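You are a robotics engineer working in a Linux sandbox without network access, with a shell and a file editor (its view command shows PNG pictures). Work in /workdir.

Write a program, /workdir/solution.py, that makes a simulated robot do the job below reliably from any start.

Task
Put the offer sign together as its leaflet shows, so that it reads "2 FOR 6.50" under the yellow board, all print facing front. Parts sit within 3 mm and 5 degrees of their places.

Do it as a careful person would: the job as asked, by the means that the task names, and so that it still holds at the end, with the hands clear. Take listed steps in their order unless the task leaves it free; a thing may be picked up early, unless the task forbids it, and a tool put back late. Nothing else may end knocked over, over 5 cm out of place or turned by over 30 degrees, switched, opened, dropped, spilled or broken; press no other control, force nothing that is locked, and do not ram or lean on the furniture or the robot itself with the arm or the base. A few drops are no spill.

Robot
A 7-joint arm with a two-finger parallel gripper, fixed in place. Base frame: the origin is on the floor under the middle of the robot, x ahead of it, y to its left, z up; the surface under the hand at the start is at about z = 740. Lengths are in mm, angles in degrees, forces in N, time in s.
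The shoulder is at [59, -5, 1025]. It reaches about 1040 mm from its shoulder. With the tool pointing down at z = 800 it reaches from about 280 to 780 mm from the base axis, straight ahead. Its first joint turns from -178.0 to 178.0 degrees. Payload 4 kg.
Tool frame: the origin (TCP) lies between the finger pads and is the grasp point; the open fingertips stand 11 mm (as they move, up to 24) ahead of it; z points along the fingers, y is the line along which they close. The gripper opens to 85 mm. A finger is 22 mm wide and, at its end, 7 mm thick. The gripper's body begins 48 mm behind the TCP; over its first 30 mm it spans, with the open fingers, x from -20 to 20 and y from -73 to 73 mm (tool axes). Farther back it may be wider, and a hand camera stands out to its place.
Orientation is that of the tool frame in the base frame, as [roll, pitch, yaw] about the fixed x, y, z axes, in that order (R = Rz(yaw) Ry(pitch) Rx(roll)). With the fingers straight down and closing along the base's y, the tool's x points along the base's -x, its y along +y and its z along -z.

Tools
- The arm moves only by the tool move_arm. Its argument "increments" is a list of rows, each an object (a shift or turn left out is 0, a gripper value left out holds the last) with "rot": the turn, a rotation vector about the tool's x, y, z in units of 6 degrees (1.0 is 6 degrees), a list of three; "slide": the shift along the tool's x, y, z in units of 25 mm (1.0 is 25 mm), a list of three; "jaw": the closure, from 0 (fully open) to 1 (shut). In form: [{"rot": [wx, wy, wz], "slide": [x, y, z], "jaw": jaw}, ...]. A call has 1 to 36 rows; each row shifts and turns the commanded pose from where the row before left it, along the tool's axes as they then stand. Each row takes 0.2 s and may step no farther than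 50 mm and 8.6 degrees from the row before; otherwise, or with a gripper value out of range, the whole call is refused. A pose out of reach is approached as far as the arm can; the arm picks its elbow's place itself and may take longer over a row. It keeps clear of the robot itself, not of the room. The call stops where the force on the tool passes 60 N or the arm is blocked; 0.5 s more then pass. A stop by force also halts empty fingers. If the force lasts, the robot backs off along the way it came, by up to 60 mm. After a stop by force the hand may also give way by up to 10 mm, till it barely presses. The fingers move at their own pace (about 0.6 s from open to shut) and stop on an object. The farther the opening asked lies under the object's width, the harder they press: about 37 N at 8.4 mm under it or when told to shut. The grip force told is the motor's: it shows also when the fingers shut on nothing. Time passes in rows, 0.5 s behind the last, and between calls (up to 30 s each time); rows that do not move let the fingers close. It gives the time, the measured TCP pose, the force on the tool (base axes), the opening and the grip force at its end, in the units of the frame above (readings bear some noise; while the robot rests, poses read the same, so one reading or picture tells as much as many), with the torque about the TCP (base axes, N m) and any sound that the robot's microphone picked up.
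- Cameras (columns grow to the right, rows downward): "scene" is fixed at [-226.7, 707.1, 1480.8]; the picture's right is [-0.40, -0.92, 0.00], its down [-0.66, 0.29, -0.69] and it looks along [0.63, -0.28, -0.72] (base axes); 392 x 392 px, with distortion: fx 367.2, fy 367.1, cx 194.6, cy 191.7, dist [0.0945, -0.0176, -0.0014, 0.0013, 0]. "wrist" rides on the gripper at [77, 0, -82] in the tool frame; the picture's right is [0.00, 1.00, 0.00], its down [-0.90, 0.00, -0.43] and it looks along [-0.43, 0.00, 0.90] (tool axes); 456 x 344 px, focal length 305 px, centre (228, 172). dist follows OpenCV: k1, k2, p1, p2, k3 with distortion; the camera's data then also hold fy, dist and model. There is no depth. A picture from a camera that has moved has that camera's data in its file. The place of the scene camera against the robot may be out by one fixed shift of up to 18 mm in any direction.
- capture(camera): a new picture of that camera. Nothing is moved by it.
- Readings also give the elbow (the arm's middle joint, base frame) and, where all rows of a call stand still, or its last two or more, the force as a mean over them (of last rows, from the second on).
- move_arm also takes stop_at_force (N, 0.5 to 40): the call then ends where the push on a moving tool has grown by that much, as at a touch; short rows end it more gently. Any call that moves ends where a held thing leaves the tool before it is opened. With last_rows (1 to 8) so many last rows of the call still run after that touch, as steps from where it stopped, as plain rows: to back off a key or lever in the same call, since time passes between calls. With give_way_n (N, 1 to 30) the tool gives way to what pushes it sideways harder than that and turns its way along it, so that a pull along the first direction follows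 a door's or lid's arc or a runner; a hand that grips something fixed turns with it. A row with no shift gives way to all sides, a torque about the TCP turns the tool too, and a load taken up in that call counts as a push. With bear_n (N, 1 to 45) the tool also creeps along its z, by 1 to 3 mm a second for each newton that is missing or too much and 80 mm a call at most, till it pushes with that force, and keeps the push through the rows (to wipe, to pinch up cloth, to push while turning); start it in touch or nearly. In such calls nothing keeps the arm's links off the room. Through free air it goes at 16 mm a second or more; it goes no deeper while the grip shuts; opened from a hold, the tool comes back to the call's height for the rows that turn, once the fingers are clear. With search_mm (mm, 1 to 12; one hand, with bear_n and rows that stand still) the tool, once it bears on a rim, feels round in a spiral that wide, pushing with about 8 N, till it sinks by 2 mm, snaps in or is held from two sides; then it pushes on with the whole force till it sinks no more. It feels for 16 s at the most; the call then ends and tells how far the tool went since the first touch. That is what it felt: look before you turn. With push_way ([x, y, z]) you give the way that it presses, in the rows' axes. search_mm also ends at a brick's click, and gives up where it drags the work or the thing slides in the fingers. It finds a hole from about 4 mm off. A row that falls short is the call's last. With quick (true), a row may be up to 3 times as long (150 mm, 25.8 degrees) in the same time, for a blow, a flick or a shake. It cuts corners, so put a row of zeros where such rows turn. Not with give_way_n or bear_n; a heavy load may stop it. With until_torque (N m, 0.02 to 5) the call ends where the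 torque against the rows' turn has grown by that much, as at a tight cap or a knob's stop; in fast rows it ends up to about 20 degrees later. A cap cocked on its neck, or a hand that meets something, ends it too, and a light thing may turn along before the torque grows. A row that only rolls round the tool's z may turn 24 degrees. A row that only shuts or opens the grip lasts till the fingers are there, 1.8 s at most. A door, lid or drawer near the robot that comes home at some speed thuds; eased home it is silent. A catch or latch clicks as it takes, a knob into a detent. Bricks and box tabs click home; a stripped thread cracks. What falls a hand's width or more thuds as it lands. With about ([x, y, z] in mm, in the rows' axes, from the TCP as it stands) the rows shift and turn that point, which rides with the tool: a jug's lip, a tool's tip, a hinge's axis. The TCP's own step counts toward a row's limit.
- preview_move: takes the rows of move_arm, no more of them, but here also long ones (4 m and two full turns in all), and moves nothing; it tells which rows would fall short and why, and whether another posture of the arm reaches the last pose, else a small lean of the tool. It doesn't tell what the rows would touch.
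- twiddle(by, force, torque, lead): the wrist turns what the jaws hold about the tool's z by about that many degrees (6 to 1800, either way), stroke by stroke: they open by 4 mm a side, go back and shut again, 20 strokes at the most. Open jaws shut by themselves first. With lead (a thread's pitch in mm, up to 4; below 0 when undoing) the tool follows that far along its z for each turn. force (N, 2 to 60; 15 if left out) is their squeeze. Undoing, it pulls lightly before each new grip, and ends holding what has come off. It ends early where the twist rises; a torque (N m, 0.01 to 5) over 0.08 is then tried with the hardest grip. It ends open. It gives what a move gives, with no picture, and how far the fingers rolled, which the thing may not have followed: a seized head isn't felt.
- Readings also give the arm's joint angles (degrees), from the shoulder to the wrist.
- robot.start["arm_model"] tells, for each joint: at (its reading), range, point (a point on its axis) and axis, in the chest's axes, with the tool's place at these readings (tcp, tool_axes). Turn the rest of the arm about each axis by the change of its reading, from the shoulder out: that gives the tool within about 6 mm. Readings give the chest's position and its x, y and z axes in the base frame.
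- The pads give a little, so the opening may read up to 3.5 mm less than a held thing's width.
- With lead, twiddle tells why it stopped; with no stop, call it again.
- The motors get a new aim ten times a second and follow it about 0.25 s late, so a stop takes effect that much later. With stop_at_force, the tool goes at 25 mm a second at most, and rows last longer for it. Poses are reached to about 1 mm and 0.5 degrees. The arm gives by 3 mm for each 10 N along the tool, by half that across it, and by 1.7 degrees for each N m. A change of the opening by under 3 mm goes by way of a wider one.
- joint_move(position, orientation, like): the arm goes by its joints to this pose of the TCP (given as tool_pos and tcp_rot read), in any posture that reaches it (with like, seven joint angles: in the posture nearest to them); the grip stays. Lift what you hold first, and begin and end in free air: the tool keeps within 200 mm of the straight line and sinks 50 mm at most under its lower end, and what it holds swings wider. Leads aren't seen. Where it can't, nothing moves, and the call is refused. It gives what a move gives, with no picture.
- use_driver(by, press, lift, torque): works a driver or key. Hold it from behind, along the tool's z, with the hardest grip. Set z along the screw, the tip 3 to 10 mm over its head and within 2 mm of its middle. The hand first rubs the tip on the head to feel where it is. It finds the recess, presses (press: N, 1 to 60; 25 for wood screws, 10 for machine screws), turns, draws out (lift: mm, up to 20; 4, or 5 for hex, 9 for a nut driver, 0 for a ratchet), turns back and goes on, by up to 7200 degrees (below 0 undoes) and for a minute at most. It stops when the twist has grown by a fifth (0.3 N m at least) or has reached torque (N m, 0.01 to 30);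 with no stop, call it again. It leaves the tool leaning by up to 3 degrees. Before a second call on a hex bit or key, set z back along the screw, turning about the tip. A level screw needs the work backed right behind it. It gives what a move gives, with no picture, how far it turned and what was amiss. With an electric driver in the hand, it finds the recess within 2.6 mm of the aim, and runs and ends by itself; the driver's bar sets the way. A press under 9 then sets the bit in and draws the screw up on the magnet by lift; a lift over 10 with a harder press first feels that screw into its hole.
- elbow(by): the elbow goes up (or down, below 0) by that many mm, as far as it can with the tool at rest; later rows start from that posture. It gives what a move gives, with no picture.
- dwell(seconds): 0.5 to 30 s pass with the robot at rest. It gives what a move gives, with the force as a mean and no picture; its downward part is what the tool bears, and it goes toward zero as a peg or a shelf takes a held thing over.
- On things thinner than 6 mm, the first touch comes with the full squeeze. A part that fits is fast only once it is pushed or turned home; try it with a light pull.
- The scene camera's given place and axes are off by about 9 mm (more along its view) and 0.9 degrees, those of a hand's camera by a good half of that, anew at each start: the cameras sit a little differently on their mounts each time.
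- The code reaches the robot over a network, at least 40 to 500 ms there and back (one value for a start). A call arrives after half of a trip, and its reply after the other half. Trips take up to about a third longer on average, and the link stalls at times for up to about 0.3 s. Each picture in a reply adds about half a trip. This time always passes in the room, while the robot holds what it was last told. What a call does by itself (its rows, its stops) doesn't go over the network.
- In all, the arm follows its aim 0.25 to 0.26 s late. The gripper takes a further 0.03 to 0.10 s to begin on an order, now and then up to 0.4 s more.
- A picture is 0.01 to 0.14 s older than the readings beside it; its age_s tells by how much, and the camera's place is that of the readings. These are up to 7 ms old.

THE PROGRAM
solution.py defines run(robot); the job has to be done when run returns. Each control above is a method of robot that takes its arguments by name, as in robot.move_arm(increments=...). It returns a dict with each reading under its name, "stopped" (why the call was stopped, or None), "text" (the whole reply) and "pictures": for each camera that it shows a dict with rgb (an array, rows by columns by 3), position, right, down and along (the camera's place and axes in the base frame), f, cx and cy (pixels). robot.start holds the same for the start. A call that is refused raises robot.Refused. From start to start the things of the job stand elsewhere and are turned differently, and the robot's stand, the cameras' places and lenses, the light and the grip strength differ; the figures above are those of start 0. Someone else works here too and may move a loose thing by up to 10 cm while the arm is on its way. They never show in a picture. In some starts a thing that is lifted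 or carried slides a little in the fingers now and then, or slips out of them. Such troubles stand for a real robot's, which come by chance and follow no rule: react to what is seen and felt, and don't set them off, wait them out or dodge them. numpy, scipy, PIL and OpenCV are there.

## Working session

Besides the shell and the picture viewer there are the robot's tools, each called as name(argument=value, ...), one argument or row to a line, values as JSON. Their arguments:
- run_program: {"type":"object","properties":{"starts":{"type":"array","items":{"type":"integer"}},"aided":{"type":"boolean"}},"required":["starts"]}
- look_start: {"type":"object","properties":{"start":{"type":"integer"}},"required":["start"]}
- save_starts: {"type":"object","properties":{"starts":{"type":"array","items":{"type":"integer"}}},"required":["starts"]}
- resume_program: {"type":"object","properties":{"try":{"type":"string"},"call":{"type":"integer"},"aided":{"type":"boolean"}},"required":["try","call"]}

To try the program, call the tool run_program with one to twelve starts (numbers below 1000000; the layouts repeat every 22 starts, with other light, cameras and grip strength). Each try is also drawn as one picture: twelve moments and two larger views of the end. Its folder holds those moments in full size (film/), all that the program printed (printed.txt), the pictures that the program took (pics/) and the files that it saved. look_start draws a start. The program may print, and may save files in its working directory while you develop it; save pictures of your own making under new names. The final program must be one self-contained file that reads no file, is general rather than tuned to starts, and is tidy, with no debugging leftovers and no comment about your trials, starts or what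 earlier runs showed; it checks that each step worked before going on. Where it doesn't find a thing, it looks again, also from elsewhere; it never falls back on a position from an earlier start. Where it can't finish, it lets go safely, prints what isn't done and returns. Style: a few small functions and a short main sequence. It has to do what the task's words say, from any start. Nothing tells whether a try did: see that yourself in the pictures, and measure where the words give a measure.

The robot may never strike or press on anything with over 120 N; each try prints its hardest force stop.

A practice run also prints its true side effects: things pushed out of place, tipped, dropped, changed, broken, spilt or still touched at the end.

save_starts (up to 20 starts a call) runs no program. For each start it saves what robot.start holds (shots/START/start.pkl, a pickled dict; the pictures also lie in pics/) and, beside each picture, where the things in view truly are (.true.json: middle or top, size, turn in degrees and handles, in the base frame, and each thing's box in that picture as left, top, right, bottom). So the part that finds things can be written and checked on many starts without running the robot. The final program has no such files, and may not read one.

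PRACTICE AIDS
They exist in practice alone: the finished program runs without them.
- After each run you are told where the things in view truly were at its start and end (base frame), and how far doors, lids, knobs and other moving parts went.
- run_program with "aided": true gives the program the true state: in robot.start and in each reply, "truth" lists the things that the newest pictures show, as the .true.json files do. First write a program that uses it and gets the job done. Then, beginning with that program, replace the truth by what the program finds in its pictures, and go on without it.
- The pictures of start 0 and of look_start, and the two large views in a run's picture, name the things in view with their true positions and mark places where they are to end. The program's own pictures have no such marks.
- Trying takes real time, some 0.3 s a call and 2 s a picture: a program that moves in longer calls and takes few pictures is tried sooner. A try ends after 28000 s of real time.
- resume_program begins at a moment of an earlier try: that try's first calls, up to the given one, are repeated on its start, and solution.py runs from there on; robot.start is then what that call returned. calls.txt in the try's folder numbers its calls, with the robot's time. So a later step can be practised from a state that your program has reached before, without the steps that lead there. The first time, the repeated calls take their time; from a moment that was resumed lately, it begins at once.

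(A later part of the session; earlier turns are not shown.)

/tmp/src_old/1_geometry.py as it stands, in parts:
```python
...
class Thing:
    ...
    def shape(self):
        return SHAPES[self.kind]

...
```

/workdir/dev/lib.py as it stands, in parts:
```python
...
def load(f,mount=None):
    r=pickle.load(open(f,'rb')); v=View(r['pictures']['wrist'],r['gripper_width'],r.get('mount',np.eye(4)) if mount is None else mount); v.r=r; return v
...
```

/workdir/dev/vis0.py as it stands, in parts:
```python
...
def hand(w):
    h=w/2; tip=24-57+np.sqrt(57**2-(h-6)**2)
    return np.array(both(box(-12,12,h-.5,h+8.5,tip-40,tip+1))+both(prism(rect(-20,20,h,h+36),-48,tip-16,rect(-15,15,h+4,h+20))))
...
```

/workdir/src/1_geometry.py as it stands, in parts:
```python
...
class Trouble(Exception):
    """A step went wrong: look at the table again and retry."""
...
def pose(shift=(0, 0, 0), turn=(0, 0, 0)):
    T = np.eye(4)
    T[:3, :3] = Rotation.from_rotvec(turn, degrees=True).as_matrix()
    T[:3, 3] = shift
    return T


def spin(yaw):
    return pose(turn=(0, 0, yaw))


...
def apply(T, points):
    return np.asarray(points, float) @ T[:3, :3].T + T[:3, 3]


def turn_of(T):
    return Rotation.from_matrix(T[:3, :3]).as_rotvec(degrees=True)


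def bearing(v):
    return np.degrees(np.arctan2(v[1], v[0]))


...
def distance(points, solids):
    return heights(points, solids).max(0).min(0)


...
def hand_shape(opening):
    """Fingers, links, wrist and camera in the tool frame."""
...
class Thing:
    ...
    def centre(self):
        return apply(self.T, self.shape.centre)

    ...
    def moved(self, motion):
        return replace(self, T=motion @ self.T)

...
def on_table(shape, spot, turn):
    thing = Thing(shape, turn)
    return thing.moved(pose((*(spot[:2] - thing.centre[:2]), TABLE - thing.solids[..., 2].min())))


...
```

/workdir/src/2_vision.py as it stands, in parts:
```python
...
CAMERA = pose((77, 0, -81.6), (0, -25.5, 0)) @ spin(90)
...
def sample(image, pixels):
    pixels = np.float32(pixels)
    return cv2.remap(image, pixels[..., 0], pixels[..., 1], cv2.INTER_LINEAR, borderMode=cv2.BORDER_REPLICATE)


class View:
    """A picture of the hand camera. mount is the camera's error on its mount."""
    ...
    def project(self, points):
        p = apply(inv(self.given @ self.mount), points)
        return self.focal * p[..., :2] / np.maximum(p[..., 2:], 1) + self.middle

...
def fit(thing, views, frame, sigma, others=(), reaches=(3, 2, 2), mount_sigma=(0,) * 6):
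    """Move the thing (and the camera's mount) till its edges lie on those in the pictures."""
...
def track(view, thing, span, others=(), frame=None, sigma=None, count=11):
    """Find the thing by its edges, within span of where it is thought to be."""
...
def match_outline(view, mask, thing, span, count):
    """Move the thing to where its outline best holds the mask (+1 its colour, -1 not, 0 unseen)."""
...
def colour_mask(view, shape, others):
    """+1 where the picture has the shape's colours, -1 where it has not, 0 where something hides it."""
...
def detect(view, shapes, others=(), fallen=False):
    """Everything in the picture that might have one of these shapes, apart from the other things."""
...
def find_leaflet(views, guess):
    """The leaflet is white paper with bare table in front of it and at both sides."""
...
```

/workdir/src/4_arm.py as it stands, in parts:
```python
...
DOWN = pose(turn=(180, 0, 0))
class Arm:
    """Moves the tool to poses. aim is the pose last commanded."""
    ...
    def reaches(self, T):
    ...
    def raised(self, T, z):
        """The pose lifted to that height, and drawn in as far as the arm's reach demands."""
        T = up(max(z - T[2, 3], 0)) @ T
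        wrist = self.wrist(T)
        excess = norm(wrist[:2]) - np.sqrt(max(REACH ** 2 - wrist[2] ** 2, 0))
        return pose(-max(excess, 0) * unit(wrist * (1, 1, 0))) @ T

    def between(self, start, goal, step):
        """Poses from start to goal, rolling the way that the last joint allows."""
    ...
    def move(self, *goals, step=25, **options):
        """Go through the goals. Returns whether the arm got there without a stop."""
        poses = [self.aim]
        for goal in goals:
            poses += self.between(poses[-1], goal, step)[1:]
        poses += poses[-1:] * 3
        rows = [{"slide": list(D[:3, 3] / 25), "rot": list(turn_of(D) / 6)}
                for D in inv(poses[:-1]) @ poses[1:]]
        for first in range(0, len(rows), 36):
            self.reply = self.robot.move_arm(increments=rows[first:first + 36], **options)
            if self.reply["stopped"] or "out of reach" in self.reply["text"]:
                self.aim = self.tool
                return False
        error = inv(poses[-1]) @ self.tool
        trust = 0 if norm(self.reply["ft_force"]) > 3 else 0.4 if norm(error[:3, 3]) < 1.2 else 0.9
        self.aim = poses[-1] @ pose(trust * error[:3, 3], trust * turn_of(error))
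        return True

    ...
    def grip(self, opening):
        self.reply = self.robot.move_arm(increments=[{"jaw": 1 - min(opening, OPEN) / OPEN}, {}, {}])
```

```bash
cd /workdir; python3 - <<'EOF'
s=open('src/4_arm.py').read()
s=s.replace('''            poses += self.between(poses[-1], goal, step)[1:]
        poses += poses[-1:] * 3
''','''            if not np.allclose(goal, poses[-1]):
                poses += self.between(poses[-1], goal, step)[1:] + [goal]
        poses += poses[-1:] * 2
''')
open('src/4_arm.py','w').write(s)
EOF
cat > src/3_print.py <<'EOF'

def front_face(view, thing):
    """The thing's front face, seen square on, at two pixels to the millimetre."""
    right, back, top = thing.shape.solids.max((0, 1))
    x, z = np.meshgrid(np.arange(2 - right, right - 2, 0.5), np.arange(top - 3, 3, -0.5))
    return sample(view.image, view.project(apply(thing.T, np.dstack([x, np.full_like(x, -back), z]))))

EOF
cat > src/5_bench.py <<'EOF'

# ---------------------------------------------------------------- the table

SURE = 0.48


class Bench:
    """What is known of the things on the table, and ways of moving and looking among them."""

    def __init__(self, robot):
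        self.robot, self.arm, self.mount = robot, Arm(robot), pose()
        self.things, self.held, self.views = [], [], []
        self.sign, self.seated = FOOT, [TOWER_ON_FOOT]
        scene = robot.start["pictures"]["scene"]
        eye, along = np.array(scene["position"]), np.array(scene["along"])
        middle = eye + along * (TABLE - eye[2]) / along[2]
        self.ahead = pose((*self.arm.shoulder[:2], TABLE), (0, 0, bearing(middle - self.arm.shoulder)))

    def all(self, *shapes):
        return [thing for thing in self.things if thing.shape in shapes]

    def the(self, shape):
        if not self.all(shape):
            raise Trouble(f"no {shape.name} is in sight")
        return self.all(shape)[0]

    def around(self, *things):
        """Whatever else is on the table or in the hand."""
        return [t for t in self.things if t not in things] + [t.moved(self.arm.tool) for t in self.held]

    def clearance(self, T, opening=None, ignore=()):
        """The least gap between the table or its things and the hand with its load at this pose."""
        moving = [Thing(hand_shape(round(opening or self.arm.opening)), T)] + [t.moved(T) for t in self.held]
        points, solids = np.vstack([t.points for t in moving]), np.vstack([t.solids for t in moving])
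        gaps = [solids[..., 2].min() - TABLE]
        for thing in self.things:
            if thing not in ignore and norm(points - thing.centre, axis=1).min() < norm(thing.shape.size) / 2 + 40:
                gaps += [distance(points, thing.solids).min(), distance(thing.points, solids).min()]
        return min(gaps)

    def travel(self, goal):
        """Up, across and down, as low as the things on the way allow."""
        arm = self.arm
        for z in np.arange(min(arm.aim[2, 3], goal[2, 3], TABLE + 400), TABLE + 480, 15):
            start, end = arm.raised(arm.aim, z), arm.raised(goal, z)
            if all(self.clearance(T) > 20 for T in arm.between(start, end, 20)):
                break
        arm.go(start, end, goal)

    def snap(self):
        return View(self.robot.capture(camera="wrist")["pictures"]["wrist"], self.arm.opening, self.mount)

    def look_at(self, target, sides, slants=(25, 12, 0), away=230):
        """A picture of the target from the first slant and side that the hand can get to."""
        def effort(T):
            return 3 * np.degrees(np.arccos(min(-T[2, 2], 1))) + 2 * len(self.arm.between(self.arm.aim, T, 50))

        for slant, side in product(slants, sides):
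            eye = pose(target) @ spin(side) @ pose(turn=(0, slant, 0)) @ up(away) @ DOWN
            poses = [eye @ spin(roll) @ pose(turn=(pitch, 0, 0)) @ inv(CAMERA)
                     for roll, pitch in product(range(0, 360, 15), (-3, 14))]
            for T in sorted(filter(self.arm.reaches, poses), key=effort):
                if T[2, 2] < -0.65 and self.clearance(T) > 25:
                    self.travel(T)
                    return self.snap()
        raise Trouble("there is no way to get a close look")

    def overview(self, turn, radius):
        eye = self.ahead @ spin(turn) @ pose((radius, 0, 540)) @ DOWN @ pose(turn=(0, 33, 0))
        self.travel(eye @ pose(-CAMERA[:3, 3]))
        return self.snap()

    def survey(self, wide=False):
        """Look over the table and note where everything is."""
        self.arm.grip(OPEN)
        stations = [(-50, 450), (-17, 450), (17, 450), (50, 450), (30, 680), (0, 680), (-30, 680)] if wide else [
            (-30, 500), (0, 500), (30, 500)]
        self.views = [self.overview(*station) for station in stations]
        self.things = find_all(self.views, self.ahead, self.sign, wide)

    def calibrate(self):
        """Find how the camera sits on its mount, from pictures of the foot taken from all sides."""
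        foot = self.the(self.sign)
        side = bearing(foot.centre - self.arm.shoulder)
        views = [self.look_at(foot.centre, [side + turn], away=270) for turn in (-135, -45, 45, 135)]
        views += [self.look_at(TOWER_ON_FOOT.moved(foot.T).centre, [side + turn], away=200) for turn in (90, -90)]
        foot = fit_mount(views, foot, self.around(foot))
        if foot.score < 0.4:
            raise Trouble("the pictures of the foot do not agree")
        self.mount = views[0].mount

EOF
cat >> src/2_vision.py <<'EOF'

def find_all(views, ahead, sign, fallen):
    found = [find_leaflet(views, ahead @ pose((870, 0, 0), (0, 0, -90)))]
    for shapes, count in ([sign], 1), ([FULL_STAND], 1), ([RACK], 1), (BLOCKS, 7), ([END], 1):
        guesses = [(thing.score + 0.3 * sample(view.free, view.project(thing.points)[None]).mean(), thing)
                   for view in views for thing in detect(view, shapes, found, fallen and count > 1)]
        for _, thing in sorted(guesses, key=lambda guess: -guess[0]):
            apart = all(distance(np.vstack([thing.points, thing.centre]), t.solids).min() > -4 for t in found)
            if count and apart and thing.score > SURE:
                found.append(thing)
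                count -= 1
    return found + [post.moved(t.T) for t in found if t.shape is RACK for post in POSTS_IN_RACK]


def fit_mount(views, foot, others):
    """Fit the foot and the camera's mount together. The first four views show the whole foot."""
    seen = []
    for view in views[:4]:
        guess, mask = foot, colour_mask(view, foot.shape, ())
        for span in (24, 8):
            guess = match_outline(view, mask, guess, (span, span, span / 2, 0, 0, span / 8), 7)
        seen.append(track(view, guess, (5, 5, 9, 0, 0, 1.5), others, sigma=(5, 5, 9, 0.5, 0.5, 1.5), count=7))
    terms = np.vstack([np.c_[np.eye(3)[:, :2], -view.given[:3, :3]] for view in views[:4]])
    answer = np.linalg.lstsq(terms, np.concatenate([t.centre - foot.centre for t in seen]), rcond=None)[0]
    for view in views:
        view.mount = view.mount @ pose(answer[2:])
    foot = seen[0].moved(pose(foot.centre + (*answer[:2], 0) - seen[0].centre))
    foot = on_table(foot.shape, foot.centre, spin(bearing(sum(t.T[:, 0] for t in seen))))
    return fit(foot, views, foot.T, (9, 9, 0, 0, 0, 2), others, (6, 5, 4, 3, 2, 2), (9, 9, 9, 0.6, 0.6, 0.6))

EOF
cat > src/6_job.py <<'EOF'

def run(robot):
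    bench = Bench(robot)
    bench.survey()
    bench.calibrate()
    bench.survey()
    for thing in sorted(bench.all(*BLOCKS, END, RACK, FULL_STAND), key=lambda t: -bearing(t.centre)):
        front = bearing(-thing.T[:, 1])
        try:
            bench.look_at(thing.centre + (0, 0, 50 * (thing.shape is RACK)), front + np.array([-20, 20, -45, 45]), (35, 25, 15), 300 if thing.shape is FULL_STAND else 220)
        except Trouble as trouble:
            print(thing.shape.name, trouble)
EOF
cat > dev/dbg.py <<'EOF'


# ================================================================ development only
import pickle as _pk, time as _tm
np.set_printoptions(precision=2, suppress=True, linewidth=200)
_S = dict(n=0, bench=None, log=[])
def _nm(t): return (t.text or t.shape.name + ('%d' % (t.shape.size[0] - 5) if t.shape.name == 'block' else ''))
def _d(T): return '%s %s' % (T[:3, 3].round(1), turn_of(T).round(1))
def _pack(t): return (t.shape.name, t.shape.colours, t.shape.solids, t.shape.step, t.T.copy(), t.score, t.text)
def _wrap(owner, name, after=None, before=None):
    f = owner[name] if isinstance(owner, dict) else getattr(owner, name)
    def g(*a, **k):
        if before: before(*a, **k)
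        r = f(*a, **k)
        if after: after(r, *a, **k)
        return r
    if isinstance(owner, dict): owner[name] = g
    else: setattr(owner, name, g)
def _snap(self):
    r = self.robot.capture(camera="wrist"); _S['n'] += 1
    d = {**self.arm.reply, **r, 'mount': self.mount, 'things': [_pack(t) for t in self.things], 'held': [_pack(t.moved(self.arm.tool)) for t in self.held], 'ahead': self.ahead}
    _pk.dump(d, open('v%03d.pkl' % _S['n'], 'wb'))
    v = View(r["pictures"]["wrist"], self.arm.opening, self.mount); v.n = _S['n']
    print('  [pic %d call %d t=%.0f]' % (_S['n'], _S.get('calls', 0), self.arm.reply['clock']), 'q', np.array(self.arm.reply['joint angles']).round())
    return v
Bench.snap = _snap
def _moved(r, self, *goals, **k):
    e = inv(goals[-1]) @ self.tool
    if not r or k.get('stop_at_force') or norm(e[:3, 3]) > 2:
        print('  move', r, k, 'err', _d(e), 'F', self.reply['ft_force'], 'Tq', self.reply['ft_torque'], 'w', self.reply['gripper_width'], self.reply['stopped'] or '', 'call', _S.get('calls'))
_wrap(Arm, 'move', _moved)
_wrap(Bench, 'survey', lambda r, s, *a, **k: print('SURVEY', '; '.join('%s %s %.0f %.2f' % (_nm(t), t.centre.round()[:2], bearing(t.T[:, 0]), t.score) for t in s.things)))
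_wrap(globals(), 'fit_mount', lambda r, v, *a, **k: print('MOUNT', _d(v[0].mount), 'score %.2f' % r.score, 'foot', _d(r.T)))
class _Robot:
    def __init__(s, r): s._r = r
    def __getattr__(s, n):
        a = getattr(s._r, n)
        if n in ('start', 'Refused'): return a
        def f(**k):
            _S['calls'] = _S.get('calls', 0) + 1
            return a(**k)
        return f
_run = run
def run(robot):
    t = _tm.process_time()
    try: _run(_Robot(robot))
    finally:
        _pk.dump(_S['log'], open('fits.pkl', 'wb'))
        print('END cpu %.0f pics %d calls %d' % (_tm.process_time() - t, _S['n'], _S['calls']))
EOF
cat > build.sh <<'EOF'
#!/bin/bash
cd /workdir; cat src/[0-9]_*.py > solution.py
[ "$1" = final ] || cat dev/dbg.py >> solution.py
python3 -c "import solution" && wc -l solution.py
EOF
chmod +x build.sh; ./build.sh
cat > dev/t3.py <<'EOF'
exec(open('/workdir/dev/lib.py').read())
class R: start=pickle.load(open('shots/16/start.pkl','rb'))
b=Bench(R)
V=[load(f) for f in sorted(glob.glob('runs/010_start16/v*.pkl'))]
t0=time.time(); b.things=find_all(V,b.ahead,FOOT,False); print(time.time()-t0)
for t in b.things: print(t.shape.name,t.centre,t.score)
class A: pass
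def go(*g,**k):
    print([x[:3,3] for x in g],'lean',np.degrees(np.arccos(-g[-1][2,2])).round(),b.arm.reaches(g[-1])); b.arm.aim=g[-1]
b.arm.go=go; b.snap=lambda:0
for st in [(-30,500),(0,450),(0,680)]: b.overview(*st)
print(V[0].tool, b.arm.aim)
f=b.the(FOOT); t0=time.time()
for a in (-135,-45,45,135): b.look_at(f.centre,[bearing(f.centre-b.arm.shoulder)+a],away=270)
print(time.time()-t0)
EOF
python3 dev/t3.py
```

```text
755 solution.py
7.295964002609253
leaflet [ 494.2  -712.87  872.5 ] 0.0
foot [ 255.57 -503.14  771.  ] 0.8550679715829332
stand [ 340.3  -588.35  782.  ] 0.7720556232025426
rack [ 165.18 -725.16  755.  ] 0.7808825269509634
block [ 548.06 -408.13  765.  ] 0.841050924286572
block [  15.77 -634.21  765.  ] 0.8337490559610996
block [  64.35 -695.13  765.  ] 0.821427040035004
block [-103.96 -663.8   765.  ] 0.8139278509877145
block [ 211.29 -364.87  765.  ] 0.7986930037451372
block [  68.46 -530.02  765.  ] 0.7938940415614439
block [ 476.01 -455.62  765.  ] 0.7741630526097125
end piece [ 154.78 -480.21  765.  ] 0.7366604450878758
post [ 140.47 -733.26  798.5 ] 0.0
post [ 189.89 -717.07  798.5 ] 0.0
[array([ 500.2, -212.9, 1031.4]), array([  14.67, -483.13, 1169.63]), array([  14.67, -483.13, 1169.63])] lean 33.0 True
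[array([  14.67, -483.13, 1169.63]), array([ 238.73, -396.14, 1169.63]), array([ 238.73, -396.14, 1169.63])] lean 33.0 True
[array([ 238.73, -396.14, 1169.63]), array([ 334.57, -605.22, 1169.63]), array([ 334.57, -605.22, 1169.63])] lean 33.0 True
[[   0.35   -0.91    0.22  257.63]
 [  -0.76   -0.41   -0.5  -437.69]
 [   0.55    0.     -0.84 1169.8 ]
 [   0.      0.      0.      1.  ]] [[   0.35   -0.91    0.23  334.57]
 [  -0.76   -0.42   -0.5  -605.22]
 [   0.54    0.     -0.84 1169.63]
 [   0.      0.      0.      1.  ]]
[array([ 334.57, -605.22, 1169.63]), array([ 224.74, -489.73,  937.54]), array([ 224.74, -489.73,  937.54])] lean 2.0 True
[array([ 224.74, -489.73,  937.54]), array([ 242.16, -533.97,  937.54]), array([ 242.16, -533.97,  937.54])] lean 2.0 True
[array([ 242.16, -533.97,  937.54]), array([ 286.4 , -516.55,  937.54]), array([ 286.4 , -516.55,  937.54])] lean 2.0 True
[array([ 286.4 , -516.55,  937.54]), array([ 268.98, -472.31,  937.54]), array([ 268.98, -472.31,  937.54])] lean 3.0 True
0.13713598251342773
```

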